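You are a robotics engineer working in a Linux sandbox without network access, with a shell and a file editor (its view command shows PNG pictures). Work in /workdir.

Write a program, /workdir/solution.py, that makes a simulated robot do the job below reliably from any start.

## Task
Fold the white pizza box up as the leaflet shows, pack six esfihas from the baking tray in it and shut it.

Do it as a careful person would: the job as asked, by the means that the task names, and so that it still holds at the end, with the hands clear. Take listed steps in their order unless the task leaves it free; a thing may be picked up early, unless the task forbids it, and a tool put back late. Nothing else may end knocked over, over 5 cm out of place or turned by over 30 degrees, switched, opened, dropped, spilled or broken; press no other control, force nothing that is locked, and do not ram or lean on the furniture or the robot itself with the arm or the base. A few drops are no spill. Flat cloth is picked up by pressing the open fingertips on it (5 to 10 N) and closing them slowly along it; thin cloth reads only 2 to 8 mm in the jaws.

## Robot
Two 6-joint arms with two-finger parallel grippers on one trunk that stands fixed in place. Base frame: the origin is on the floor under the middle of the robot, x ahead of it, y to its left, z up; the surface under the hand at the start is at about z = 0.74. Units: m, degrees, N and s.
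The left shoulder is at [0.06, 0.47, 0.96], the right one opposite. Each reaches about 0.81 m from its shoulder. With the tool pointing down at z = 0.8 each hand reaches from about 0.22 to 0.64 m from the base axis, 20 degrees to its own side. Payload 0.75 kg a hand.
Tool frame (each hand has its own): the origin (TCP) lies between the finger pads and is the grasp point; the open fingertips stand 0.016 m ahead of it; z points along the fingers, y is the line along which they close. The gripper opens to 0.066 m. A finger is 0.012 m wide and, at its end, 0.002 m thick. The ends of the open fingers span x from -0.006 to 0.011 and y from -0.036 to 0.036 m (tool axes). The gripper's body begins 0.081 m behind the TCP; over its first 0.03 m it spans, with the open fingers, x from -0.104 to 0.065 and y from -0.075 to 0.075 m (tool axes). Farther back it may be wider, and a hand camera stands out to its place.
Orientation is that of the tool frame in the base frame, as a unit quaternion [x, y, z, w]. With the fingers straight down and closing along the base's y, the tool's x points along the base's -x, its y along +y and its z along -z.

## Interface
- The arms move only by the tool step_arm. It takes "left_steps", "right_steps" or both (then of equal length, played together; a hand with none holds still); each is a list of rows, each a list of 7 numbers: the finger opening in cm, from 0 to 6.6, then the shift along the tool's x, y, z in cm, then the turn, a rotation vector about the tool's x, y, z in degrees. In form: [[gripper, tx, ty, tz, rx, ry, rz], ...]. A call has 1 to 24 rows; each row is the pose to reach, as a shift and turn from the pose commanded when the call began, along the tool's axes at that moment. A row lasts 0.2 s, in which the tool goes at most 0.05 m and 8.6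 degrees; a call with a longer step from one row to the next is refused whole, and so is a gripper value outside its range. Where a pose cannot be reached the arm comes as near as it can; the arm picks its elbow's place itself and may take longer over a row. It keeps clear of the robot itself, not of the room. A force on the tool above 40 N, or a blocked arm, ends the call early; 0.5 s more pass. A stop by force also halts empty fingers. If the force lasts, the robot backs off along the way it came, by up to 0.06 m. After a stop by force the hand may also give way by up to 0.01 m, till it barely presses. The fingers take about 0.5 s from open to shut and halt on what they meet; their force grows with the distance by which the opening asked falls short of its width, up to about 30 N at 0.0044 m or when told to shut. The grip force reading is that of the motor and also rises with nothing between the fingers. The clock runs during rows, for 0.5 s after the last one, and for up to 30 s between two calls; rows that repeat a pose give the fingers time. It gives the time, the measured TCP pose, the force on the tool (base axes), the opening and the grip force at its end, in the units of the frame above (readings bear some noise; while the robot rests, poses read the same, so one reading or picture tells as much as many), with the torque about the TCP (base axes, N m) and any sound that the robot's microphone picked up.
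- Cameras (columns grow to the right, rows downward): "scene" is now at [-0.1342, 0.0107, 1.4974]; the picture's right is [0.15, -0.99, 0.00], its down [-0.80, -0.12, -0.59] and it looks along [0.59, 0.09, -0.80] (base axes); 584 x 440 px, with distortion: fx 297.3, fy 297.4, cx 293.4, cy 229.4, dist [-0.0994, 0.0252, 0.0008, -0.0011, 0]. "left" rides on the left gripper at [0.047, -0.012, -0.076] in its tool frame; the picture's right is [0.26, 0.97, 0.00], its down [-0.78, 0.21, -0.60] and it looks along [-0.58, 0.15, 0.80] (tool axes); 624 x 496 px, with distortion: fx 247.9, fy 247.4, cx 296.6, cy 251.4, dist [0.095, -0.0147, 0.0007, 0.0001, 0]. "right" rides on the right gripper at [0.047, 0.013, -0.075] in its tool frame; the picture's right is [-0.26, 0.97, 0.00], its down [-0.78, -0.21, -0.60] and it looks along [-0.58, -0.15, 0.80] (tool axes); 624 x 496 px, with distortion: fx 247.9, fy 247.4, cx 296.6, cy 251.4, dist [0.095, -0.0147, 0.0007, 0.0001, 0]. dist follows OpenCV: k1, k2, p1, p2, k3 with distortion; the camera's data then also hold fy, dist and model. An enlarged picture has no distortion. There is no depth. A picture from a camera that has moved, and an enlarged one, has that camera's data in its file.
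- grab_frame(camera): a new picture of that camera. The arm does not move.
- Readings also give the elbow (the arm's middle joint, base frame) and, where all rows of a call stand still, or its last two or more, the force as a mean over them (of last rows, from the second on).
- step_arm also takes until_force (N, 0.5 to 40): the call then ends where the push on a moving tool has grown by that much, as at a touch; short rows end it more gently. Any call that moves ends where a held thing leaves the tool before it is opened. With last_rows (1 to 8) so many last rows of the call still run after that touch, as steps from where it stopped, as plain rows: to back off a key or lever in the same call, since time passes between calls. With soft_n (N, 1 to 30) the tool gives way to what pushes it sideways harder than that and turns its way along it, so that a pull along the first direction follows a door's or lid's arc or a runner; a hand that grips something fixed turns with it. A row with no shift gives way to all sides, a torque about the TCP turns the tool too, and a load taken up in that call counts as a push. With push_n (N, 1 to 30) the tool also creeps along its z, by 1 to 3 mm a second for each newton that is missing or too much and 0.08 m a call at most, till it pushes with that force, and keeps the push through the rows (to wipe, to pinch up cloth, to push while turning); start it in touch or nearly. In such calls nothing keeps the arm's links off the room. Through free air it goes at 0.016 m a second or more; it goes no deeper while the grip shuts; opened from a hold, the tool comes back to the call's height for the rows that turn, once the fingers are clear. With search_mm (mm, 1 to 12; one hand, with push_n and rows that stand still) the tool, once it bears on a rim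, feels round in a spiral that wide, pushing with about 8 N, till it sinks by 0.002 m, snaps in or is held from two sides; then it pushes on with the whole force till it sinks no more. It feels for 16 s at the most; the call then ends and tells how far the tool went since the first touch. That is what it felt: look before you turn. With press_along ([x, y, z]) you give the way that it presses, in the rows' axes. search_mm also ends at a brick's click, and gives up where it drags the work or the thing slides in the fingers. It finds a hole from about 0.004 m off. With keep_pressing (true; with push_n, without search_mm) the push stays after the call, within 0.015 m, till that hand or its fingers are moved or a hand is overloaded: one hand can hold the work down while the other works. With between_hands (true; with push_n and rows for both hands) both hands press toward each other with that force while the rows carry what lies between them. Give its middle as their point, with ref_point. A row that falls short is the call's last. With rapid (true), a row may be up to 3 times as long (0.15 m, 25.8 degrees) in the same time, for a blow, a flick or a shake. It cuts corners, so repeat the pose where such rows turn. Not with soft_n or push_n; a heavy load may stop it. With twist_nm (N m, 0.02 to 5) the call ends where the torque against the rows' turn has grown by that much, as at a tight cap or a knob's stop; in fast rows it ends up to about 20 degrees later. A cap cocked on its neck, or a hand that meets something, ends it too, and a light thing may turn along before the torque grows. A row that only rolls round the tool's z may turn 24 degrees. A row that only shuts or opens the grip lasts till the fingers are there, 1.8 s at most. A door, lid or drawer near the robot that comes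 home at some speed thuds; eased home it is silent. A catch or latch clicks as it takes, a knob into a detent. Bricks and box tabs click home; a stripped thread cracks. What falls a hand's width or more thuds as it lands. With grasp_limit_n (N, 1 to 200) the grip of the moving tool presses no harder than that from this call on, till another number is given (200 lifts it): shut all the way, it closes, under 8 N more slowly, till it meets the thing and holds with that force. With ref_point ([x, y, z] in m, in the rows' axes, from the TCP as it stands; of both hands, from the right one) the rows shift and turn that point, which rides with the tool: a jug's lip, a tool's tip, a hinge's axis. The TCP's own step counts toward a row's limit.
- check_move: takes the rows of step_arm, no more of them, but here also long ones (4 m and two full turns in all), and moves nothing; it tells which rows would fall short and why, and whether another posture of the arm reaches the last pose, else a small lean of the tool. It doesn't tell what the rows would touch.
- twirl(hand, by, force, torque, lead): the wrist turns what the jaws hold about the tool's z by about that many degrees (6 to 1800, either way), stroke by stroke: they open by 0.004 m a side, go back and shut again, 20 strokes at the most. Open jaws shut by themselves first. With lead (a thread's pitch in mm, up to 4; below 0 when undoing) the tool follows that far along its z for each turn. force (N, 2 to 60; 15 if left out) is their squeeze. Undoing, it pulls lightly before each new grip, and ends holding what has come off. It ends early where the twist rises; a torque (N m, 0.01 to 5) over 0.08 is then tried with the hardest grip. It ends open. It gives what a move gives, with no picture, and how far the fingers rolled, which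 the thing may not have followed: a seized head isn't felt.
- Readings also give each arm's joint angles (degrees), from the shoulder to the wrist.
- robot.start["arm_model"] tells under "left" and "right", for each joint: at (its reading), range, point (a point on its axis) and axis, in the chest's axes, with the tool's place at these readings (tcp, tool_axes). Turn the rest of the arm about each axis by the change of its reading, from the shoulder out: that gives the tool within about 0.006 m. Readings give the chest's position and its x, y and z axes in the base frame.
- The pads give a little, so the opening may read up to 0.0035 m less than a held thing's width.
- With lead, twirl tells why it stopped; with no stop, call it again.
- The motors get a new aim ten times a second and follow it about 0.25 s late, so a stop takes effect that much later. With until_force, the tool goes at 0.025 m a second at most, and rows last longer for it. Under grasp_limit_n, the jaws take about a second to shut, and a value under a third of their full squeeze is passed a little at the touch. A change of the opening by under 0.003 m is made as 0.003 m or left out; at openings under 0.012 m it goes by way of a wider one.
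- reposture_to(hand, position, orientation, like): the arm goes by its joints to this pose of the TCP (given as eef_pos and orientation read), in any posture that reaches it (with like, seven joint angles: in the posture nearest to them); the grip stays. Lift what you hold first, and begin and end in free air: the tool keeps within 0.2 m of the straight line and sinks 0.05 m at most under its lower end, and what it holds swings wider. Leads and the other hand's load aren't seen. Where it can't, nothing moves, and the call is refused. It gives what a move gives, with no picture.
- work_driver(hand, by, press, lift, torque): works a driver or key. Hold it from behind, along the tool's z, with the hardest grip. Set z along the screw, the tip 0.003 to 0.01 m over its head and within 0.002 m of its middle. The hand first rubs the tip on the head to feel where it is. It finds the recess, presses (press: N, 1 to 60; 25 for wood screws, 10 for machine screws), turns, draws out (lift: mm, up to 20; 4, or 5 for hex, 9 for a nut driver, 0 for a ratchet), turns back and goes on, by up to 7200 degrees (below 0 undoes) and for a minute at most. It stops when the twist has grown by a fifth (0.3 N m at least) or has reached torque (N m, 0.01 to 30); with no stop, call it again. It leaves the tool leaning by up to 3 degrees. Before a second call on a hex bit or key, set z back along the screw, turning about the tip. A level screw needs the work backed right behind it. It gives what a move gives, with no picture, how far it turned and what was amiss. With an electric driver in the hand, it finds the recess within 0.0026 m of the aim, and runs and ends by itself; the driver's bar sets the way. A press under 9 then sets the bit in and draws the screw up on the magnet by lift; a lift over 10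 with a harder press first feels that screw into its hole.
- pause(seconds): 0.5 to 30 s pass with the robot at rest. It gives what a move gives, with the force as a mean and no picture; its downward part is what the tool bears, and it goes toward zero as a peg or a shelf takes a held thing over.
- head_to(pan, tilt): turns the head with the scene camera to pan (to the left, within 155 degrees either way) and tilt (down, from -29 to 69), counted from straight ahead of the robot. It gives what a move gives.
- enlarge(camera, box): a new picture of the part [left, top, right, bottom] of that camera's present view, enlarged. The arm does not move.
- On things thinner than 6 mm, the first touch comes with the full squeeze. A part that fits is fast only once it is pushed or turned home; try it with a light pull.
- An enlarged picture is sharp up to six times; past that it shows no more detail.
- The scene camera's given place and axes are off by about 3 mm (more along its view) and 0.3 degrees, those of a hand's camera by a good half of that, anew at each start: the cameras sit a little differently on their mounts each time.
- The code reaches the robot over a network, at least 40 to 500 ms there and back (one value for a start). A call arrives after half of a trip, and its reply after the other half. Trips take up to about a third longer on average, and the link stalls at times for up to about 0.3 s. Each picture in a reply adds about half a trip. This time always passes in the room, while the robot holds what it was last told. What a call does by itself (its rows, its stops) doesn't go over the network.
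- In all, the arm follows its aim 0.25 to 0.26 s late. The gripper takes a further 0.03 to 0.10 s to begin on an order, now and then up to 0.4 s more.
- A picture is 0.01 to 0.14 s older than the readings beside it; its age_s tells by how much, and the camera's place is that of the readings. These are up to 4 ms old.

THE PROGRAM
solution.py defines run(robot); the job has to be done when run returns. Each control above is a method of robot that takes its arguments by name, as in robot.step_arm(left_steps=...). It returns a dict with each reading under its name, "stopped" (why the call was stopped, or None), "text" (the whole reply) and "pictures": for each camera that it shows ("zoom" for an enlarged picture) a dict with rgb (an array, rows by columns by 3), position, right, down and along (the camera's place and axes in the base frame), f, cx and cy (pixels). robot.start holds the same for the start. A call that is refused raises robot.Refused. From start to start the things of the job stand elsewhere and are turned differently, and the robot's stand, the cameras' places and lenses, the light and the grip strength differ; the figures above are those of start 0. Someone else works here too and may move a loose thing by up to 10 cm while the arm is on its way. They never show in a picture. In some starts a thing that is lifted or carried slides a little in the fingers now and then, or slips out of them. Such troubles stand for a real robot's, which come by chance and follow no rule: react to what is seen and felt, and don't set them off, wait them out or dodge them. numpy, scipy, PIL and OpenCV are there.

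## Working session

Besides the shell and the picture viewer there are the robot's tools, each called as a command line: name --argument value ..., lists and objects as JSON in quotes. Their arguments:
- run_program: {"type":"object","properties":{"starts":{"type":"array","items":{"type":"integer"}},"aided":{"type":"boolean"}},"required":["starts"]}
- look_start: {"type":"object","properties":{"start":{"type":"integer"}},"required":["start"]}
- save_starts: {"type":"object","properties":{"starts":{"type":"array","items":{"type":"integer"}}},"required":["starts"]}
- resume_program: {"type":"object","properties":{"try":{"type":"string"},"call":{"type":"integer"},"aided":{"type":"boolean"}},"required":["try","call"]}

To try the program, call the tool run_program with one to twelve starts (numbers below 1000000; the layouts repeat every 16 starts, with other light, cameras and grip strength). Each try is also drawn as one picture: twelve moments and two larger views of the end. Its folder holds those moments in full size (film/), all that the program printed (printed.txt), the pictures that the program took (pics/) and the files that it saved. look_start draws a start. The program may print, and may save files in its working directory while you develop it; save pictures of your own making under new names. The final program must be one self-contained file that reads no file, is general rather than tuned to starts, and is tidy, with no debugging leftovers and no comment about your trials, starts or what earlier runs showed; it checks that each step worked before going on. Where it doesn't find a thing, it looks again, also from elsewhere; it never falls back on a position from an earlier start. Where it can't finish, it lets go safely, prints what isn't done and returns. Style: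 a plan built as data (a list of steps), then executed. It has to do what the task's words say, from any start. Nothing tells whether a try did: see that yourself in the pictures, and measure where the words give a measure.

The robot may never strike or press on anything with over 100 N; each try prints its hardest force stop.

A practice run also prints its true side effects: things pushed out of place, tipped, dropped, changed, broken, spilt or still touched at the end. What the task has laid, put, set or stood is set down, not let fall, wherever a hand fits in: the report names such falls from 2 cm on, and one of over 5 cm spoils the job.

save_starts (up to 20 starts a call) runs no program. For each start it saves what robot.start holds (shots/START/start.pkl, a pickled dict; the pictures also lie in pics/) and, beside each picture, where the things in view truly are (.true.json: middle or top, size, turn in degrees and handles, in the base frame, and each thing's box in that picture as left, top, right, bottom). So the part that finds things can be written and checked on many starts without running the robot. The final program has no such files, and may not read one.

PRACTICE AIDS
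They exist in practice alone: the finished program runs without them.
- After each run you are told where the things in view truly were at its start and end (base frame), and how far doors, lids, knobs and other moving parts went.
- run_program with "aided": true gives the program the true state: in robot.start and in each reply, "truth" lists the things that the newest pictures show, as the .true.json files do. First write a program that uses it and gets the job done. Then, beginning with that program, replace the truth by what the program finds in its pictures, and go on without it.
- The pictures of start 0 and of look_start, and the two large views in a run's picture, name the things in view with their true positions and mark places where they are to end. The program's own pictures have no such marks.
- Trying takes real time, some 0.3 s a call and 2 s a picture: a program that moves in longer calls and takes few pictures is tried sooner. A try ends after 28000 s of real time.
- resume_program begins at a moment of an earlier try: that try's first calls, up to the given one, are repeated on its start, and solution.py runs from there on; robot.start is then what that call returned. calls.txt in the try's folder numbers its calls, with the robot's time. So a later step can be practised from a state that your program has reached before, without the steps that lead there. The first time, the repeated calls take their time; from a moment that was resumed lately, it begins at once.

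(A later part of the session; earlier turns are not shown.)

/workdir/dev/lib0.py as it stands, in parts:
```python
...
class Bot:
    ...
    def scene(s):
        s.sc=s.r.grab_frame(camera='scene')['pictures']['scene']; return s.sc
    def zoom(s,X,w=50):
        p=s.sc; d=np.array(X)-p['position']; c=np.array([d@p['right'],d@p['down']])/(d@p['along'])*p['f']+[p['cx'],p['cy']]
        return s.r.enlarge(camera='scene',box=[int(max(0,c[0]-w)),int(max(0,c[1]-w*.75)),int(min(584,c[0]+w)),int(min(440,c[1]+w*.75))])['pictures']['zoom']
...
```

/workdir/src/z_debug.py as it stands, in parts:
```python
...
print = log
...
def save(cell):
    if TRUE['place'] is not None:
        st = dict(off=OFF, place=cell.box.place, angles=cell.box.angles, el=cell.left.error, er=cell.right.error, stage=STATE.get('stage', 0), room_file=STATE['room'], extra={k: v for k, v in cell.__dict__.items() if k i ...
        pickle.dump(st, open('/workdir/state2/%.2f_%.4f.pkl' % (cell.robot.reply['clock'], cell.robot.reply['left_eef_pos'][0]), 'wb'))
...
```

```bash
cd /workdir; for d in runs/123_*; do echo "== $d"; grep -n "^again\|not done\|packed and shut\|Traceback" $d/log.txt | cut -c1-130; done
```

```text
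== runs/123_start14
686:the box is packed and shut
== runs/123_start16
201:again: stopped in row 1 (left hand): the force on the tool passed its limit at 40 N (the readings are from after the stop); th
595:again: the esfiha has moved
729:the box is packed and shut
== runs/123_start17
760:the box is packed and shut
== runs/123_start18
80:again: stopped in row 12 (left hand): the force on the tool passed its limit at 52 N (the readings are from after the stop); th
551:again: the esfiha has moved
713:the box is packed and shut
== runs/123_start19
2:again: the box is not seen
19:again: stopped in row 1 (left hand): the arm was blocked (hand on something outside); the commanded pose is now the measured on
98:again: stopped in row 4 (left hand): the force on the tool passed its limit at 40 N (the readings are from after the stop); the
488:again: no esfiha is seen within reach
492:again: no esfiha is seen within reach
496:again: no esfiha is seen within reach
500:again: no esfiha is seen within reach
504:again: no esfiha is seen within reach
508:again: no esfiha is seen within reach
512:again: no esfiha is seen within reach
516:again: no esfiha is seen within reach
520:again: no esfiha is seen within reach
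523:not done: pack six esfihas; shut the lid
== runs/123_start20
71:again: stopped in row 12 (left hand): the force on the tool passed its limit at 40 N (the readings are from after the stop); th
497:again: the esfiha has moved
531:again: something is in the way
701:the box is packed and shut
== runs/123_start23
499:again: the box has moved
589:again: the esfiha has moved
690:the box is packed and shut
== runs/123_start24
708:the box is packed and shut
== runs/123_start26
462:again: the box has moved
677:the box is packed and shut
== runs/123_start27
637:the box is packed and shut
== runs/123_start29
709:the box is packed and shut
== runs/123_start6
657:again: the flap does not go in
699:the box is packed and shut
```

```bash
cd /workdir; awk '/STEP bend_tab flap/{f=1} f' runs/123_start19/log.txt | grep -v "swing_to\|settle\|reposture\|head_to\| fingers " | cut -c1-150 | head -70
```

```text
STEP bend_tab flap call 732 real 1990
 MOVE
 hover fs 102 0 +1 +1 736 pic 191 t 1235 place 380 501 -20 d -9.6 -1.4 -2.1  BAD bw 12/9
   737 move_box l @ 91 -7 19 e -0 1 0 F -7 0 2 g 32.4 0N  box 390 502 -18  
   738 move_box l @ 89 -6 19 e -0 1 0 F -4 0 2 g 2.1 32N  box 392 501 -18  
   740 move_box l @ 88 -3 19 e -0 1 1 F 2 2 4 g 2.1 33N  box 342 423 0  
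   741 move_box l @ 85 -4 71 e -0 0 -1 F -0 1 -4 g 32.1 0N  box 342 423 0  
 LOOK 746 pic 193 t 1247 place 330 421 -2 d -12.1 -2.8 -1.9  
STEP bend_tab flap call 746 real 2018
 hover f 0 350 +1 +1 750 pic 195 t 1251 place 331 426 -2 d -10.7 2.8 -1.9  BAD bw 12/8 f 4/0 fW 97/93 l -6/-2
   751 slide_in l @ 1 376 37 e -0 -1 -0 F -4 -8 2 g 54.0 0N  box 342 423 0  
   755 slide_in l @ 0 349 33 e -0 0 1 F 6 8 -4 g 54.0 0N  box 342 422 0  
   756 bend_tab l @ 4 357 7 e 1 -1 -1 F -5 -9 6 g 3.0 14N f=48 box 339 423 0 7 
   757 bend_tab l @ -2 345 10 e -0 -2 1 F 3 1 2 g 2.4 13N f=113 box 344 425 0 7 
   758 release l @ 5 352 10 e 0 1 1 F -3 -3 5 g 2.4 13N f=76 box 338 427 0 7 
   759 release l @ 4 351 10 e -1 -0 0 F -4 -6 2 g 16.2 0N f=57 box 338 427 0 4 
   760 release l @ 6 367 64 e 0 -0 -1 F 1 -1 -5 g 16.2 0N  box 338 426 0  
 LOOK 767 pic 198 t 1278 place 327 425 -2 d -10.9 -1.4 -2.4 f=52 BAD f 52/57 fW 97/93
STEP measure_right call 767 real 2058
 MOVE
 hover fs 102 60 +1 +1 771 pic 200 t 1289 place 328 423 -2 d -9.7 -3.8 -2.5  BAD fW 97/93
   772 move_box l @ 94 53 18 e 0 1 0 F -5 -1 2 g 31.8 0N  box 338 426 0  
   773 move_box l @ 91 53 18 e 1 1 -0 F 4 1 0 g 2.1 33N  box 341 426 0  
   775 move_box l @ 92 53 18 e -1 1 -0 F -4 3 5 g 2.1 33N  box 319 266 1  
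   776 move_box l @ 88 50 71 e -0 -1 -0 F -0 1 -4 g 32.1 0N  box 320 266 1  
 LOOK 781 pic 202 t 1303 place 309 266 -1 d -10.9 -0.4 -2.3  
 STOCK 785 [] 0 true []
STEP measure_right call 785 real 2093
MEASURED right [ 1.6  1.2 -1.5 -3.4  1.1  2.1 -1.   5.5 -1.4 -0.1 -1.7  1.3 -0.3 -0.4  0.1] box [308.7 266.1  -1.1] [319.6 266.5   1.2]
 LOOK 808 pic 212 t 1348 place 309 266 -1 d -10.4 -0.6 -2.4  BAD fW 97/93 f 52/57
 STOCK 812 [] 0 true []
STEP pack_esfiha call 812 real 2153
again: no esfiha is seen within reach
 LOOK 815 pic 216 t 1356 place 309 266 -1 d -10.7 -0.9 -2.3  BAD fW 97/93 f 52/57
 STOCK 819 [] 0 true []
STEP pack_esfiha call 819 real 2164
again: no esfiha is seen within reach
 LOOK 822 pic 220 t 1364 place 308 265 -1 d -11.4 -1.4 -2.3  BAD fW 97/93 f 52/57
 STOCK 826 [] 0 true []
STEP pack_esfiha call 826 real 2175
again: no esfiha is seen within reach
 LOOK 829 pic 224 t 1372 place 308 265 -1 d -11.4 -1.3 -2.3  BAD fW 97/93 f 52/57
 STOCK 833 [] 0 true []
STEP pack_esfiha call 833 real 2187
again: no esfiha is seen within reach
 LOOK 836 pic 228 t 1380 place 308 265 -1 d -11.2 -1.2 -2.3  BAD fW 97/93 f 52/57
 STOCK 840 [] 0 true []
STEP pack_esfiha call 840 real 2197
again: no esfiha is seen within reach
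 LOOK 843 pic 232 t 1388 place 308 265 -1 d -11.4 -1.5 -2.3  BAD fW 97/93 f 52/57
 STOCK 847 [] 0 true []
STEP pack_esfiha call 847 real 2207
again: no esfiha is seen within reach
 LOOK 850 pic 236 t 1396 place 308 265 -1 d -11.1 -1.4 -2.3  BAD fW 97/93 f 52/57
 STOCK 854 [] 0 true []
STEP pack_esfiha call 854 real 2217
again: no esfiha is seen within reach
 LOOK 857 pic 240 t 1404 place 308 265 -1 d -11.2 -1.4 -2.3  BAD fW 97/93 f 52/57
 STOCK 861 [] 0 true []
STEP pack_esfiha call 861 real 2227
again: no esfiha is seen within reach
 LOOK 864 pic 244 t 1412 place 308 265 -1 d -11.2 -1.4 -2.3  BAD fW 97/93 f 52/57
 STOCK 868 [] 0 true []
STEP pack_esfiha call 868 real 2236
again: no esfiha is seen within reach
 LOOK 871 pic 248 t 1420 place 308 265 -1 d -11.2 -1.3 -2.3  BAD fW 97/93 f 52/57
 STOCK 875 [] 0 true []
not done: pack six esfihas; shut the lid
```

```bash
cd /workdir; head -40 runs/123_start19/log.txt | cut -c1-220; ls runs/123_start19 | head -30; ls runs/123_start19/pics | head -20
```

```text
STEP start call 0 real 0
again: the box is not seen
STEP start call 36 real 103
MEASURED left [  0.    0.5  -0.2  -0.7   0.    2.3 -11.    3.7   1.1  -1.    2.4  -2.5   0.2   0.1  -0.1] box [268.6 175.5  -0.8] [267. 169.  -3.]
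   74 touch l @ 1 -1 12 e 1 -1 1 F 1 -2 3 g 39.9 0N  box 269 175 -1  
   75 settle l @ -1 1 10 e -1 1 -1 F 2 -1 1 g 39.9 0N  box 269 175 -1  
   76 settle l @ -2 0 10 e -2 0 -1 F -3 4 2 g 39.9 0N  box 269 175 -1  
   77 settle l @ -0 1 10 e -0 1 -1 F 3 -4 -4 g 39.9 0N  box 269 175 -1  
   78 touch l @ -1 1 4 e -1 1 5 F -6 6 19 g 40.2 2N  box 269 175 -1  
   79 start l @ 0 0 43 e 0 0 -0 F 0 1 -4 g 39.9 0N  box 269 175 -1  
   80 fingers l @ 1 0 44 e 1 0 1 F 1 0 -4 g 65.7 0N  box 269 175 -1  
 LOOK 84 pic 27 t 160 place 257 173 -2 d -11.6 -2.5 -1.6  BAD fw 18/0 ffe 9/0
STEP lever_side far side call 84 real 263
 hover ffe 122 -103 -1 +1 88 pic 29 t 168 place 259 166 -2 d -10.3 -4.3 -2.0  BAD fw 18/0 ffe 9/0
   89 pry l @ 126 -128 42 e 21 9 18 F -2 14 15 g 64.5 0N  box 273 167 0  
   90 touch l @ 129 -123 28 e 26 12 16 F 0 13 15 g 64.5 0N  box 274 166 0  
   91 settle l @ 130 -124 25 e 27 12 13 F 2 18 24 g 63.6 0N  box 274 166 0  
   92 settle l @ 130 -123 24 e 28 12 12 F -4 5 0 g 65.7 0N  box 275 165 0  ['stopped in row 1 (left hand): the arm was blocked (hand on something outside); the commanded pose is now the measured one']
again: stopped in row 1 (left hand): the arm was blocked (hand on something outside); the commanded pose is now the measured one
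   93 fingers l @ 130 -123 24 e 0 0 0 F -4 7 0 g 65.7 0N  box 275 165 0  
   94 let_go l @ 129 -129 79 e -0 -1 0 F -0 -0 -4 g 65.7 0N  box 275 165 0  
 LOOK 100 pic 32 t 185 place 263 161 -1 d -11.2 -4.2 -1.6 ffe=-1 BAD fw 21/0
STEP lever_side far side call 100 real 365
 hover fbe 122 103 -1 +1 104 pic 34 t 199 place 264 163 -1 d -10.9 -2.7 -1.2  
   105 pry l @ 114 121 25 e -0 -1 1 F 0 -2 2 g 65.7 0N  box 275 165 0  
   106 touch l @ 115 121 13 e 1 -1 1 F -6 2 2 g 65.7 0N  box 275 165 0  
   107 settle l @ 115 122 12 e 1 0 0 F 0 -1 1 g 65.7 0N  box 275 165 0  
   108 settle l @ 114 123 12 e -0 1 -0 F 6 -3 -4 g 65.7 0N  box 275 165 0  
   109 touch l @ 114 122 5 e 0 0 5 F -9 5 18 g 66.0 1N  box 275 165 0  
   110 pry l @ 115 122 5 e 1 10 1 F -8 10 13 g 66.0 0N  box 275 165 0  
   111 pry l @ 115 122 2 e 1 0 1 F -5 4 22 g 65.7 0N  box 275 165 0  
   112 fingers l @ 115 119 2 e 1 -3 2 F -4 2 22 g 59.1 3N  box 275 165 0  
   113 pry l @ 115 116 12 e 1 -1 0 F -6 5 24 g 57.6 3N fbe=24 box 275 165 0  
   114 pry l @ 115 113 19 e 1 0 -0 F -8 9 25 g 53.1 8N fbe=41 box 275 165 0  
   115 pry l @ 117 122 17 e 2 -0 1 F 4 -3 2 g 65.7 0N fbe=16 box 275 164 0  
   116 pry l @ 114 122 66 e 0 -0 -1 F 5 -5 -2 g 66.0 0N  box 275 164 0  
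 LOOK 124 pic 37 t 231 place 265 162 -2 d -9.6 -2.1 -1.9 fbe=18 BAD fw 21/0
STEP lever_side far side call 124 real 467
 MOVE
 hover fbe 122 103 -1 +1 128 pic 39 t 240 place 264 161 -1 d -10.3 -3.2 -1.7  
calls.txt
film
film.png
log.txt
overview39.pkl
overview4.pkl
overview784.pkl
overview811.pkl
overview818.pkl
overview825.pkl
overview832.pkl
overview839.pkl
overview846.pkl
overview853.pkl
overview860.pkl
overview867.pkl
overview874.pkl
pics
printed.txt
seen.pkl
solution.py
views.pkl
zoom785.pkl
zoom812.pkl
zoom819.pkl
zoom826.pkl
zoom833.pkl
zoom840.pkl
zoom847.pkl
zoom854.pkl
000_left.json
000_left.png
000_right.json
000_right.png
000_scene.json
000_scene.png
005_scene.json
005_scene.png
006_zoom.json
006_zoom.png
008_left.json
008_left.png
011_left.json
011_left.png
015_left.json
015_left.png
018_left.json
018_left.png
023_left.json
023_left.png
```

```bash
cd /workdir/src; wc -l *.py; cat f_cell.py
```

```text
    83 a_base.py
   165 b_model.py
   302 c_vision.py
     1 cfg.py
   344 d_arm.py
    76 e_room.py
    50 ev.py
   207 f_cell.py
   454 g_fold.py
    70 h_move.py
   293 i_pack.py
    29 mock.py
    98 p_plan.py
    15 t0.py
     5 t1.py
     2 t2.py
    31 t3.py
    43 t4.py
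    26 t5.py
    12 t6.py
    15 t7.py
     9 t8.py
    20 x_cal.py
    16 x_probe.py
    24 x_side.py
   136 z_debug.py
  2526 total
# ---------------------------------------------------------------- looking and making room

PLACES = np.array(list(product(range(250, 521, 10), range(-40, 641, 20), range(-50, 51, 5))), float)


class Cell:
    """The robot's arms, and what is known of the room and the box."""

    def __init__(self, robot):
        self.robot, self.reply, self.clicks, self.locked = robot, robot.start, 0, False
        self.room, self.box, self.scene = Room(), None, None
        self.packed, self.outside, self.vacated = [], [], []  # esfihas in the box and elsewhere, spots on the tray
        self.focus, self.outcomes = None, []  # the crease being worked, and the angles that this may leave
        self.left, self.right = Arm(self, 'left'), Arm(self, 'right')

    def call(self, control, **arguments):
        try:
            self.reply = getattr(self.robot, control)(**arguments)
        except self.robot.Refused as refusal:
            raise Retry(str(refusal))
        self.clicks += len(re.findall(r'\bclick\b', self.reply['text']))
        return self.reply

    def ceiling(self):
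        """The height above which a hand is clear of the box."""
        return max(90, self.extent()[:, 2].max() - TABLE + 15) if self.box else 90

    def overview(self):
        """A picture of the whole table, with both arms out of the way."""
        self.right.park()
        self.left.park()
        self.call('head_to', pan=15, tilt=50)
        self.scene = View(self.robot.grab_frame(camera='scene')['pictures']['scene'], self.room)
        return self.scene

    def close_up(self, points):
        """An enlarged picture of these points and what lies round them, from where the head took its overview."""
        pixels = self.scene.project(points)
        part = np.clip([pixels.min(0) - 10, pixels.max(0) + 10], 0, self.scene.light.shape[::-1]).astype(int)
        return View(self.robot.enlarge(camera='scene', box=part.ravel().tolist())['pictures']['zoom'], self.room)

    def guesses(self):
        """The shapes that the box may have now."""
        return [self.box.bent(outcome) for outcome in self.outcomes + [{}]] if self.box else []

    def extent(self):
        return np.vstack([box.rim() for box in self.guesses()])

    def esfihas_outside(self, view):
        return [e for e in find_esfihas(view, (450, -120), 330) if abs(self.box.to_box(e)[:2]).max() > 110]

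    def survey(self):
        """Find the box, the tray and the free part of the table from above."""
        view = self.overview()
        guesses = [Box((400, 220, 0), box.angles) for box in self.guesses()] or [Box((400, 220, 0))]
        fit = max((Fit([view], box).searched(260, 45, 12).refined(FIXED, (5, 3, 2)) for box in guesses), key=Fit.merit)
        expect(fit.agreement() > 0.45, 'the box is not seen')
        self.box = Fit([self.close_up(fit.box.rim())], fit.box).refined(FIXED, (12, 8, 5, 3, 2)).box
        esfihas = self.esfihas_outside(view)
        if len(esfihas) > 3:
            self.room.survey(view, self.box, esfihas)

    def measure(self, arm, count):
        """Measure an arm's errors from pictures of the box, taken in postures as unlike as can be."""
        choices = [choice for spot in product((-90, 90), (-120, 120, 320), [0])
                   for choice in arm.viewpoints(self.box.to_world(spot), 230, (-25, 0, 20, 40))]
        expect(len(choices) >= count, 'the hand cannot get a view of the box')
        joints = np.array([arm.solve(pose.point, pose.axes, posture) for pose, posture in choices])
        joints *= [3, 3, 2, 0.6, 1, 0.6]
        nearest, views = -np.linalg.norm(joints - np.median(joints, 0), axis=1), []
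        arm.error[:] = 0
        for index in range(count + 3):
            pick = nearest.argmax()
            distance = np.linalg.norm(joints - joints[pick], axis=1)
            nearest = np.minimum(nearest, distance) if index else distance
            arm.go(*choices[pick])
            view = arm.view()
            if align_camera(view, self.box):
                views.append(view)
                expect(arm.fit(views) < 8, 'the box has moved')
            if len(views) == count:
                return views
        raise Retry('the box is not seen')

    def start(self):
        """Find the box, and measure the left arm by pictures of it and a touch on it."""
        self.survey()
        arm, views = self.left, self.measure(self.left, 8)
        spots = [Pose(self.box.to_world((u, v, CARD)), about(2, azimuth) @ about(1, 180), 40)
                 for u, v, azimuth in product((0, -60, 60), (0, 60), (0, -45))]
        spot = max(spots, key=lambda pose: min(12, arm.margin(*stack([pose]), BENT)))
        arm.go(spot.above(40), BENT)
        arm.touch(spot, 2)
        arm.fit(views, touched=arm.joints())
        arm.path([spot.above(40)])
        arm.measured = True

    def peer(self, arm, target, sight, distance):
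        """A picture from the viewpoint that looks at the target most nearly along this line of sight."""
        def cost(choice):
            pose, posture = choice
            line = unit(target - pose.point - pose.axes @ (CAMERA - TIP))
            travel = abs(arm.solve(pose.point, pose.axes, posture) - arm.joints()).max()
            return travel / 10 + arccos(line @ sight) + arccos(line @ pose.axes @ SIGHT) / 2

        inward = unit((SHOULDER[arm.side] - target) * [1, 1, 0])
        choices = [choice for inset in (0, 60, 120)
                   for choice in arm.viewpoints(target + inset * inward, distance, (-25, -5, 15, 35))]
        expect(choices, 'the hand cannot get a view')
        arm.go(*min(choices, key=cost))
        return arm.view()

    def look(self):
        """Match the box anew to pictures from the head and the left hand, two if a crease has been worked."""
        spot, out = (self.focus.spot * [1, 1, 0], self.focus.out) if self.focus else (0 * UP, np.array([0.0, -1, 0]))
        self.right.park()
        for attempt in range(3):
            views = [self.peer(self.left, self.box.to_world(spot + 10 * UP), -cs(slant) @ [UP, self.box.axes @ out],
                               self.ceiling() + 140 + 40 * attempt)
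                     for slant in ((25, -35) if self.outcomes or attempt else (0,))]
            box = locate([self.close_up(self.extent())] + views, self.box, self.outcomes)
            if box:
                self.box, self.focus, self.outcomes = box, None, []
                return
            if attempt:
                self.survey()
        raise Retry('the box is not seen')

    def take_stock(self):
        """Match the box anew, and see from above which esfihas lie in it and which do not."""
        self.look()
        self.outside = self.esfihas_outside(self.overview())
        close = self.close_up(self.box.to_world(list(product((-120, 120), (-120, 220), (0, 45)))))
        fit = Fit([close], self.box).refined(FIXED, (12, 8, 5, 3))
        expect(fit.agreement() > 0.45, 'the box is not seen')
        seen = [fit.box.to_box(e)[:2] for e in find_esfihas(fit.views[0], fit.box.origin, 140)]
        self.packed = [e for e in seen if abs(e).max() < 100]

    def check_lid(self):
        """Match the box anew from above, where all of a raised lid is in sight."""
        self.overview()
        box = locate([self.close_up(self.extent())], self.box, self.outcomes)
        if box:
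            self.box, self.outcomes = box, []
        else:
            self.look()

    def confirm(self, arm, leeway=7):
        """Whether the head and this hand, from where it is, see the box as it was; they make its place finer."""
        box = locate([self.close_up(self.extent()), arm.view()], self.box, [])
        if box and box.is_like(self.box, leeway):
            self.box = Box(box.place, self.box.angles)
            return True
        return False

    def approach(self, crease, hover, posture, outcomes):
        """Bring the left hand over its work, and make sure from there that the box is still as it was."""
        self.left.go(hover(), posture)
        if not self.confirm(self.left):
            before, self.focus = self.box, crease
            self.look()
            expect(self.box.is_like(before), 'the box has moved')
            self.left.go(hover(), posture)
        self.focus, self.outcomes = crease if outcomes else None, outcomes

    def margins(self, arm, poses, posture, places):
        """The room that the arm would have for these poses with the box at each of these places."""
        points, axes = stack(poses)
        spin = about(2, places[:, 2] - self.box.place[2])
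        points = (points - self.box.origin) @ np.swapaxes(spin, 1, 2) + TABLE * UP
        return arm.margin(points + np.c_[places[:, :2], 0 * places[:, 0]][:, None], spin[:, None] @ axes, posture)

    def room_for(self, paths, places):
        """The left arm's room at each of these places for the best of these paths, in its better posture."""
        return np.max([self.margins(self.left, path, p, places) for path in paths for p in (BENT, FLIPPED)], 0)

    def here(self):
        return self.box.place[None]

    def free_places(self):
        return PLACES[self.room.for_box(self.box, PLACES) > 0]

    def require(self, room_at):
        """Raise Misplaced if a move has too little room here, by this function of places, and the box can be moved."""
        here = room_at(self.here())[0]
        if here < 1:
            places = self.free_places()
            there = room_at(places)
            shift = there.max() > here + 4 and plan_move(self, places, there)
            if shift:
                raise Misplaced(*shift)
            expect(here > -10, 'the box cannot be moved')

    def choose(self, options, poses):
        """The option and posture that leave the left arm most room for its poses."""
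        pairs = list(product(options, (BENT, FLIPPED)))
        rooms = [self.margins(self.left, poses(option), posture, self.here())[0] for option, posture in pairs]
        return pairs[np.argmax(np.minimum(rooms, 12) - 0.2 * np.arange(len(pairs)))]

    def begin(self, options, poses, outcomes, movable=True, rises=False):
        """Choose among creases for a move with these poses, and bring the hand to the first pose."""
        if movable:
            self.require(lambda places: np.minimum(self.room_for(map(poses, options), places),
                                                   self.room.for_box(self.box, places, rises) + 25 * (not rises)))
        crease, posture = self.choose(options, poses)
        self.approach(crease, lambda: poses(crease)[0], posture, outcomes)
        return crease
```

```bash
cd /workdir/src; cat c_vision.py
```

```text
# ---------------------------------------------------------------- seeing

class View:
    """A picture without distortion, its camera's pose, and maps of how bright and how brown it is."""

    def __init__(self, picture, room, slack=4.0, correct=lambda *pose: pose):
        self.f, self.centre = float(picture['f']), np.array([picture['cx'], picture['cy']], float)
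        rgb = np.ascontiguousarray(picture['rgb'][..., :3])
        if picture.get('dist') is not None:
            lens = np.array([[self.f, 0, self.centre[0]], [0, picture.get('fy', self.f), self.centre[1]], [0, 0, 1]])
            square = lens.copy()
            square[1, 1] = self.f
            rgb = cv2.undistort(rgb, lens, np.array(picture['dist'], float), None, square)
        self.rgb = cv2.GaussianBlur(rgb.astype(np.float32), (0, 0), 0.6)
        self.stated = (1000 * np.array(picture['position'], float),
                       np.column_stack([unit(picture[k]) for k in ('right', 'down', 'along')]))
        self.eye, self.axes = correct(*self.stated)
        self.slack, self.shift = slack, np.zeros(3)  # how far the camera may be off, and how far it has been moved
        # White is the brightest of what lies well below the horizon.
        coarse = np.stack(np.meshgrid(np.arange(0, rgb.shape[1], 3), np.arange(0, rgb.shape[0], 3)), -1)
        downward = unit(self.rays(coarse))[..., 2] < -0.35
        below = self.rgb[::3, ::3][downward]
        self.rgb /= below[below[:, 2] >= np.percentile(below[:, 2], 95)].mean(0)
        red, self.light = self.rgb[..., 0], np.ascontiguousarray(self.rgb[..., 2])
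        self.brown = (red - self.light) / (red + self.light + np.float32(0.1))
        # What is white in front of the bare table must be card (1), and what is brown cannot be (-1).
        self.bare = cv2.resize(np.float32(room.is_bare(self.on_level(coarse, TABLE)) & downward), rgb.shape[1::-1])
        self.card = self.bare * np.clip((self.light - 0.35) / 0.15, 0, 1) * (self.brown < 0.1) - (self.brown > 0.15)
        thin = np.ones((5, 5))
        self.solid = (cv2.erode(self.card, thin).clip(0) + cv2.dilate(self.card, thin).clip(-1, 0))[::3, ::3]

    def shifted(self, shift):
        view = copy(self)
        view.eye, view.shift = self.eye + shift, self.shift + shift
        return view

    def project(self, points):
        p = (points - self.eye) @ self.axes
        return p[..., :2] / np.maximum(p[..., 2:], 1) * self.f + self.centre

    def rays(self, pixels):
        p = (pixels - self.centre) / self.f
        return np.concatenate([p, np.ones_like(p[..., :1])], -1) @ self.axes.T

    def on_level(self, pixels, z):
        rays = self.rays(np.asarray(pixels, float))
        return self.eye + rays * (z - self.eye[2]) / np.minimum(rays[..., 2:], -1e-3)

    def covers(self, pixels, border=3):
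        return ((pixels > border) & (pixels < np.array(self.light.shape[::-1]) - 1 - border)).all(-1)

    @staticmethod
    def sample(image, pixels):
        if not pixels.size:
            return np.zeros(pixels.shape[:2])
        return cv2.remap(image, pixels.astype(np.float32), None, cv2.INTER_LINEAR, borderMode=cv2.BORDER_CONSTANT)


Edges = namedtuple('Edges', 'points panel pixels normals weights')


def expected_edges(view, box, panels=None):
    """The points where a white face should end against the table or a cut edge, with normals off the face."""
    frames = box.frames()
    chosen = slice(None) if panels is None else panels[SLABS.panel]
    panel = SLABS.panel[chosen]
    points = np.einsum('nij,nj->ni', frames[0][panel], SLABS.points[chosen]) + frames[1][panel]
    pixels = view.project(points)
    along = view.project(points + np.einsum('nij,nj->ni', frames[0][panel], SLABS.tangents[chosen])) - pixels
    scale = view.f / np.linalg.norm(points - view.eye, axis=1)
    normals, weights = unit(along[:, ::-1] * [1, -1]), np.minimum(1, np.linalg.norm(along, axis=1) / scale)
    keep = view.covers(pixels) & (view.f < scale * 2.2 * ((points - view.eye) @ view.axes[:, 2]))

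    def beside(*offsets):
        rays = view.rays(np.vstack([pixels[keep] + offset * normals[keep] for offset in offsets]))
        return box.shows(view.eye, rays, frames).reshape(len(offsets), -1)

    before, after = beside(-0.3, 0.3)
    normals[keep] *= np.where(after == WHITE, -1, 1)[:, None]
    keep[keep] = before + after == WHITE + BROWN
    # What is seen edge on is too thin to be told from its neighbours.
    keep[keep] = (beside(-3.5, -1.5, 1.2).T == (WHITE, WHITE, BROWN)).all(1)
    return Edges(*(a[keep] for a in (points, panel, pixels, normals, weights)))


def edge_evidence(view, edges, reach):
    """Across each edge: offsets in pixels, the step from card to brown there, and whether it should be in sight."""
    offsets = np.arange(-reach - 2, reach + 2.1, 0.5)
    line = edges.pixels[:, None] + edges.normals[:, None] * offsets[:, None]
    beside = edges.normals[:, None, ::-1] * [1.5, -1.5]
    light, brown = (sum(view.sample(image, line + k * beside) for k in (-1, 0, 1)) / 3
                    for image in (view.light, view.brown))
    inside, browner = light[:, 1:-7], np.maximum(brown[:, 6:-2], brown[:, 8:]) - brown[:, :-8]
    lit = (light[:, 2:-6] - light[:, 6:-2]) / (inside + 0.05) * np.clip(browner / 0.08, 0, 1)
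    shaded = 1.5 * (brown[:, 6:-2] - brown[:, 2:-6]) * (brown[:, :-8] < 0.1) * (inside < 0.55)
    step = np.maximum(lit * np.clip((inside - 0.3) / 0.1, 0, 1), shaded * np.clip((inside - 0.15) / 0.1, 0, 1))
    behind_robot = ((light < 0.38) & (brown < 0.06)).mean(1) > 0.4
    return offsets[4:-4], step, view.sample(view.bare, line[:, -1:])[:, 0] * ~behind_robot


def edge_tally(view, box, panels=None):
    """For each panel, how many of its expected edge points are in the picture, and how many should be."""
    edges = expected_edges(view, box, panels)
    _, step, in_sight = edge_evidence(view, edges, 2)
    found = np.clip(step.max(1) / 0.2, 0, 1)
    return np.array([np.bincount(edges.panel, edges.weights * count, len(NAMES))
                     for count in (found, np.maximum(found, in_sight))], float)


def covered(view, box):
    """How well the box's silhouette covers card and keeps off the table, in square centimetres."""
    points, mask = box.rim(), np.zeros(view.solid.shape, np.uint8)
    ahead = (points - view.eye) @ view.axes[:, 2] > 30
    pixels = np.round(view.project(points) / 3).astype(np.int32)
    for panel in np.unique(SLABS.panel[ahead]):
        cv2.fillConvexPoly(mask, cv2.convexHull(pixels[ahead & (SLABS.panel == panel)]), 1)
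    return view.solid[mask > 0].sum() * (0.3 * (view.eye[2] - TABLE) / view.f) ** 2


Matches = namedtuple('Matches', 'points panel gradients misses weights')


def match_edges(view, box, reach):
    """Edge points with their miss in pixels, and the miss's gradient for a shift of each point."""
    edges = expected_edges(view, box)
    offsets, step, _ = edge_evidence(view, edges, reach)
    best = (np.minimum(step, 0.2 + 0.2 * step) * (1 - 0.3 * (offsets / reach) ** 2)).argmax(1)
    rows = np.arange(len(best))
    low, peak, high = (step[rows, np.clip(best + k, 0, len(offsets) - 1)] for k in (-1, 0, 1))
    misses = -offsets[best] - np.clip(0.25 * (high - low) / np.maximum(2 * peak - low - high, 1e-3), -0.5, 0.5)
    slant = (edges.normals * (edges.pixels - view.centre)).sum(1)
    depth = (edges.points - view.eye) @ view.axes[:, 2]
    gradients = np.c_[edges.normals * view.f, -slant] @ view.axes.T / depth[:, None]
    weights = edges.weights * np.clip((peak - 0.06) / 0.1, 0, 1)
    return Matches(edges.points, edges.panel, gradients, misses, weights)


def swing_columns(matches, axes, pivots):
    """Change of each miss per degree that the points swing about each of these axes."""
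    moved = np.cross(axes, matches.points[:, None] - pivots)
    return np.radians(np.einsum('nkj,nj->nk', moved, matches.gradients))


def robust_step(columns, misses, weights, scale, offset, spread):
    """Least-squares change that discounts far misses, under a prior that wants the offset undone."""
    change = np.zeros(columns.shape[1])
    for width in (2 * scale, scale, scale):
        left = misses + columns @ change
        weighted = columns.T * weights / (1 + (left / width) ** 2) ** 2 / (2 * scale) ** 2
        change = -np.linalg.solve(weighted @ columns + np.diag(spread ** -2.0),
                                  weighted @ misses + offset / spread ** 2)
    return change


def align_camera(view, box):
    """Move a view's camera until the box's edges fit, and note how firmly they hold it."""
    eye, axes = view.eye, view.axes
    for reach in (40, 30, 20, 12, 8, 5, 3, 2, 2):
        matches = match_edges(view, box, reach)
        columns = -np.c_[matches.gradients, swing_columns(matches, np.eye(3), view.eye)]
        offset = np.r_[view.eye - eye, turn_of(view.axes @ axes.T)]
        change = robust_step(columns, matches.misses, matches.weights, 0.25 * reach, offset, np.repeat([12.0, 4], 3))
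        view.eye, view.axes = view.eye + change[:3], turn(change[3:]) @ view.axes
    scatter = 4 * np.linalg.inv(columns.T * matches.weights @ columns + 1e-3 * np.eye(6))
    view.firmness = np.linalg.inv(np.linalg.cholesky(scatter + np.diag(np.repeat([0.7, 0.15], 3) ** 2)))
    return Fit([view], box).agreement() > 0.6


class Fit(namedtuple('Fit', 'views box')):
    """A box and the pictures that it is matched to."""

    def tally(self, panels=None):
        return sum(edge_tally(view, self.box, panels) for view in self.views)

    def agreement(self):
        """The share of the expected edges that is seen."""
        found, due = self.tally().sum(1)
        return found / (due + 10)

    def merit(self, panels=None):
        """How well the box explains the pictures, by its edges and by its silhouette."""
        return self.tally(panels).sum(1) @ (1, -0.5) + sum(
            3 * covered(view, self.box) - np.sum((view.shift / view.slack) ** 2) for view in self.views)

    def searched(self, radius, swing, pitch):
        """With the box at the place where, in the first picture, its outline has card inside and table outside."""
        view, box = self.views[0], self.box
        edges = expected_edges(view, box)
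        if len(edges.points) < 10:
            return self
        scale = view.f / np.linalg.norm(edges.points - view.eye, axis=1, keepdims=True)
        card = cv2.GaussianBlur(view.card, (0, 0), max(1.0, pitch * scale.mean() / 3))
        pixels = np.vstack([edges.pixels + edges.normals * scale * k * pitch for k in (-0.8, 0.8)])
        face = box.shows(view.eye, view.rays(pixels)) != BROWN
        points = view.on_level(pixels, np.tile(edges.points[:, 2:], (2, 1)))
        every = max(1, len(points) // 400)
        points, signs = box.to_box(points)[::every], (face - face.mean())[::every] / (face.var() + 0.01)
        shifts = np.arange(-radius, radius + 1, pitch)
        shifts = np.stack(np.meshgrid(shifts, shifts, [0]), -1).reshape(-1, 3)
        best = (-np.inf, None)
        for yaw in np.arange(-swing, swing + 0.1, pitch / 3):
            moved = Box(box.place + [0, 0, yaw]).to_world(points) + shifts[:, None]
            scores = view.sample(card, view.project(moved)) @ signs / len(signs)
            scores -= 1e-4 * (np.linalg.norm(shifts, axis=1) + abs(yaw))
            best = max(best, (scores.max(), (*shifts[scores.argmax()][:2], yaw)))
        return Fit(self.views, Box(box.place + best[1], box.angles))

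    def refined(self, spread, reaches, leeway=(30, 30, 10)):
        """With place, angles and cameras fitted to the edges, sought within each of these reaches in turn.

        The spread tells how far each angle may be from the given one, the leeway the same for the place.
        """
        views, box, count = self.views, self.box.copy(), len(NAMES) + 2
        spread = np.r_[leeway, spread[1:], np.repeat([view.slack for view in views], 3)]
        for reach in reaches:
            parts = []
            for view, own in zip(views, np.eye(len(views))):
                matches = match_edges(view, box, reach)
                swings = swing_columns(matches, *box.frames()[2:]) * CARRIES.T[matches.panel]
                parts.append((np.c_[matches.gradients[:, :2], swings, -np.kron(own, matches.gradients)],
                              matches.misses, matches.weights))
            offset = np.concatenate([box.place - self.box.place, (box.angles - self.box.angles)[1:]]
                                    + [view.shift for view in views])
            change = robust_step(*map(np.concatenate, zip(*parts)), 0.25 * reach, offset, spread)
            box.place += change[:3]
            box.angles[1:] += change[3:count]
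            views = [view.shifted(shift) for view, shift in zip(views, change[count:].reshape(-1, 3))]
        return Fit(views, box)

    def scanned(self, name, span):
        """With one crease at the angle within this span that explains the pictures best."""
        panels, now = CARRIES[NAMES.index(name)], self.box[name]
        fits = [Fit(self.views, self.box.bent({name: now + change}))
                for change in np.arange(-span, span + 1, 1 if name in LONG else 3) if -13 < now + change < 127]
        return max(fits + [self], key=lambda fit: fit.merit(panels) - min(4, abs(fit.box[name] - now) / 5))

    def rescanned(self, names):
        """With these creases sought through their whole range."""
        fit, loose = self, np.isin(NAMES, names)
        for span in (120, 12):
            for name in names:
                fit = fit.scanned(name, span)
            fit = fit.refined(np.where(loose, GIVE, FIXED), (5, 3))
        return fit.refined(np.where(loose, 2 * GIVE, GIVE), (5, 3, 2, 2))


def with_parents(names):
    """These creases and those that they hang on, from the base outward."""
    parts = {part for name in names for part in lineage(name)[:1 if name in LONG else 3]}
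    return [name for name in NAMES[1:] if name in parts]


def locate(views, box, outcomes):
    """Match the box to pictures, after a move that may have left its creases at any of these angles."""
    guesses, fits = [box.bent(outcome) for outcome in outcomes] + [box], []
    worked = with_parents(name for outcome in outcomes for name in outcome)
    loose = np.isin(NAMES, worked)

    def worth(fit):
        surprise = [np.minimum(abs(fit.box.angles - guess.angles) / 3, np.where(loose, 8, 20)) for guess in guesses]
        return fit.merit() - np.sum(surprise, 1).min()

    for searches in ([(0, 0, 5), (25, 6, 5)], [(130, 30, 10)]):
        for guess, search in product(guesses, searches):
            fit = Fit(views, guess).searched(*search).refined(np.where(loose, GIVE, FIXED), (12, 8, 5))
            fits.append(fit.refined(np.where(loose, 2 * GIVE, GIVE), (5, 3, 2, 2)))
        best = max(fits, key=worth)
        found, due = best.tally()
        for names in filter(None, (worked, with_parents(np.array(NAMES)[due - 2 * found > 8]))):
            best = max(best, best.rescanned(names), key=worth)
        fits = [best]
        if best.agreement() > 0.75:
            break
    surprises = np.sum(~loose & (abs(best.box.angles - box.angles) > 20))
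    if best.agreement() > 0.55 + 0.08 * min(3, surprises):
        # A slight change in a crease that was left alone is taken for noise.
        return Box(best.box.place, np.where(loose | (abs(best.box.angles - box.angles) > GIVE / 2),
                                            best.box.angles, box.angles))


def find_esfihas(view, middle, radius):
    """The middles of the dark fillings in light crusts that lie round this point."""
    span = np.arange(-radius, radius + 1, 1.5)
    grid = np.stack(np.meshgrid(middle[0] + span, middle[1] + span, [TABLE + 14]), -1)[:, :, 0]
    pixels = view.project(grid)
    rgb, food = view.sample(view.rgb, pixels), view.sample(view.brown, pixels) > 0.15
    offsets = 1.5 * np.mgrid[-24:25, -24:25]
    distance, quarters = np.hypot(*offsets), [(a * offsets[0] >= 0) & (b * offsets[1] >= 0)
                                              for a, b in product((1, -1), repeat=2)]

    def ring(image, inner, outer, part=True):
        kernel = (distance >= inner) & (distance < outer) & part
        return cv2.filter2D(image.astype(np.float32), -1, kernel / kernel.sum(), borderType=cv2.BORDER_CONSTANT)

    yellow = rgb[..., 1] - rgb[..., 2]
    crust, filling = np.min([ring(yellow, 16, 24, part) for part in quarters], 0), ring(yellow, 0, 12)
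    likeness = (crust - filling) / (ring(rgb[..., 0], 0, 24) + 0.1) * ring(food, 0, 23) ** 3
    score = likeness + 0.5 * (ring(food, 20, 26) - ring(food, 26, 32)) * (likeness > 0.015)
    peaks = (score == ndimage.maximum_filter(score, 25)) & (score > 0.2) & (likeness > 0.02)
    return list(grid[peaks][np.argsort(-score[peaks])])
```

```bash
cd /workdir/runs/123_start19; python -c "
from PIL import Image
import glob
fs=sorted(glob.glob('pics/*scene.png'))[:4]+sorted(glob.glob('pics/*zoom.png'))[:2]
print(fs)
ims=[Image.open(f).convert('RGB').resize((730,550)) for f in fs]
W=Image.new('RGB',(730*2,550*3))
for i,m in enumerate(ims): W.paste(m,((i%2)*730,(i//2)*550))
W.save('/tmp/a.png')"; head -50 calls.txt | cut -c1-200; cat /workdir/src/e_room.py
```

```text
['pics/000_scene.png', 'pics/005_scene.png', 'pics/050_scene.png', 'pics/842_scene.png', 'pics/006_zoom.png', 'pics/051_zoom.png']
1 1.6 s reposture_to
2 4.0 s reposture_to
3 5.2 s head_to
4 5.4 s grab_frame
5 6.8 s enlarge
6 9.2 s reposture_to
7 9.3 s grab_frame
8 13.4 s reposture_to
9 13.6 s grab_frame
10 20.9 s reposture_to
11 21.8 s step_arm
12 21.9 s grab_frame
13 27.0 s reposture_to
14 27.1 s grab_frame
15 28.3 s step_arm
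16 33.2 s reposture_to
17 34.3 s step_arm
18 34.4 s grab_frame
19 40.4 s reposture_to
20 41.2 s step_arm
21 41.4 s grab_frame
22 42.9 s step_arm
23 47.9 s reposture_to
24 48.9 s step_arm
25 49.1 s grab_frame
26 54.0 s reposture_to
27 54.2 s grab_frame
28 58.9 s reposture_to
29 59.0 s grab_frame
30 61.8 s reposture_to
31 62.7 s step_arm
32 62.8 s grab_frame
33 64.2 s step_arm
34 68.6 s reposture_to
35 69.7 s step_arm
36 69.8 s grab_frame
37 73.9 s reposture_to
38 75.0 s head_to
39 75.2 s grab_frame
40 76.6 s enlarge
41 78.7 s reposture_to
42 78.9 s grab_frame
43 83.1 s reposture_to
44 84.0 s step_arm
45 84.1 s grab_frame
46 91.2 s reposture_to
47 92.2 s step_arm
48 92.4 s grab_frame
49 94.0 s step_arm
50 99.1 s reposture_to
# ---------------------------------------------------------------- the room

GRID = np.stack(np.meshgrid(np.arange(0, 1000, 5.0), np.arange(-700, 1200, 5.0), [TABLE], indexing='ij'), -1)[:, :, 0]


def distance_from(mask):
    """Distance from a region of the grid, below zero inside it."""
    return 5 * (ndimage.distance_transform_edt(~mask) - ndimage.distance_transform_edt(mask))


def convex(mask):
    corners = cv2.convexHull(np.argwhere(mask)[:, ::-1].astype(np.int32))
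    return cv2.fillConvexPoly(np.zeros(mask.shape, np.uint8), corners, 1) > 0


def main_part(mask, weights):
    """The connected part of a mask that holds the most weight."""
    labels, count = ndimage.label(mask)
    totals = ndimage.sum(weights, labels, range(1, count + 1))
    if not np.any(totals):
        raise Retry('the table, the leaflet or the tray is not seen')
    return labels == 1 + np.argmax(totals)


class Room:
    """How far each spot on the table's level is from the table's edge, the leaflet and the tray."""

    def __init__(self):
        self.edge = self.tray = np.full(GRID.shape[:2], 999.0)
        self.leaflet = 520 - GRID[..., 0]

    def survey(self, view, box, esfihas):
        pixels = view.project(GRID)
        light, brown = view.sample(view.light, pixels), view.sample(view.brown, pixels)
        card = box.shows(view.eye, (GRID - view.eye).reshape(-1, 3)).reshape(light.shape) != BROWN
        card = ndimage.binary_dilation(card, iterations=3)
        bare = ndimage.binary_opening((brown > 0.18) | card, iterations=3)
        bare, table = main_part(bare, card), np.zeros_like(bare)
        (x0, x1), (y0, y1) = (
            (int(np.percentile(part.argmax(0), 40)), len(part) - int(np.percentile(part[::-1].argmax(0), 40)))
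            for part in (bare[:, bare.sum(0) > 30], bare.T[:, bare.sum(1) > 60]))
        table[x0:x1, y0:y1] = True
        things = ndimage.binary_opening(table & ~((brown > 0.18) | card), iterations=2)
        food = np.zeros_like(table)
        for esfiha in esfihas:
            food |= np.linalg.norm((GRID - esfiha)[..., :2], axis=-1) < 45
        self.edge = -distance_from(table) - 10
        self.tray = distance_from(convex(main_part(things & (distance_from(food) < 60) | food, food)))
        self.leaflet = distance_from(convex(main_part(things & (self.tray > 0), (light > 0.55) & (self.edge > 0))))

    @staticmethod
    def at(field, points):
        index = np.clip(np.round((points - GRID[0, 0])[..., :2] / 5).astype(int), 0, np.array(field.shape) - 1)
        return field[index[..., 0], index[..., 1]]

    def is_bare(self, points):
        return np.min([self.at(field, points) for field in (self.edge, self.leaflet, self.tray)], 0) > 0

    def for_hand(self, points):
        """How far points of a hand are from the leaflet and, where they are low, from the table's edge."""
        height = points[..., 2] - TABLE
        leaflet = np.maximum(self.at(self.leaflet, points) + 0.6 * height - 15, height - 290)
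        return np.minimum(leaflet, np.maximum(self.at(self.edge, points), 3 * (height - 8)))

    def for_box(self, box, places, rises=False):
        """The box's room at each of these places; what lies low and stays so fits under the robot's platform."""
        def placed(points):
            return np.c_[places[:, :2], 0 * places[:, 0]][:, None] + points @ about(2, -places[:, 2])

        outline = box.to_box(box.rim())[::12]
        rim, middles = placed(outline), placed(np.array([(0, 0, 0), (0, 250, 0)], float))
        platform = rim[..., 0] - np.where((outline[:, 2] > 50) | rises, 187, 105)
        clear = np.minimum.reduce([self.at(self.leaflet, rim) - 10, self.at(self.tray, rim) - 5, platform])
        return np.minimum(clear.min(-1), (self.at(self.edge, middles) - [45, 10]).min(-1))
```

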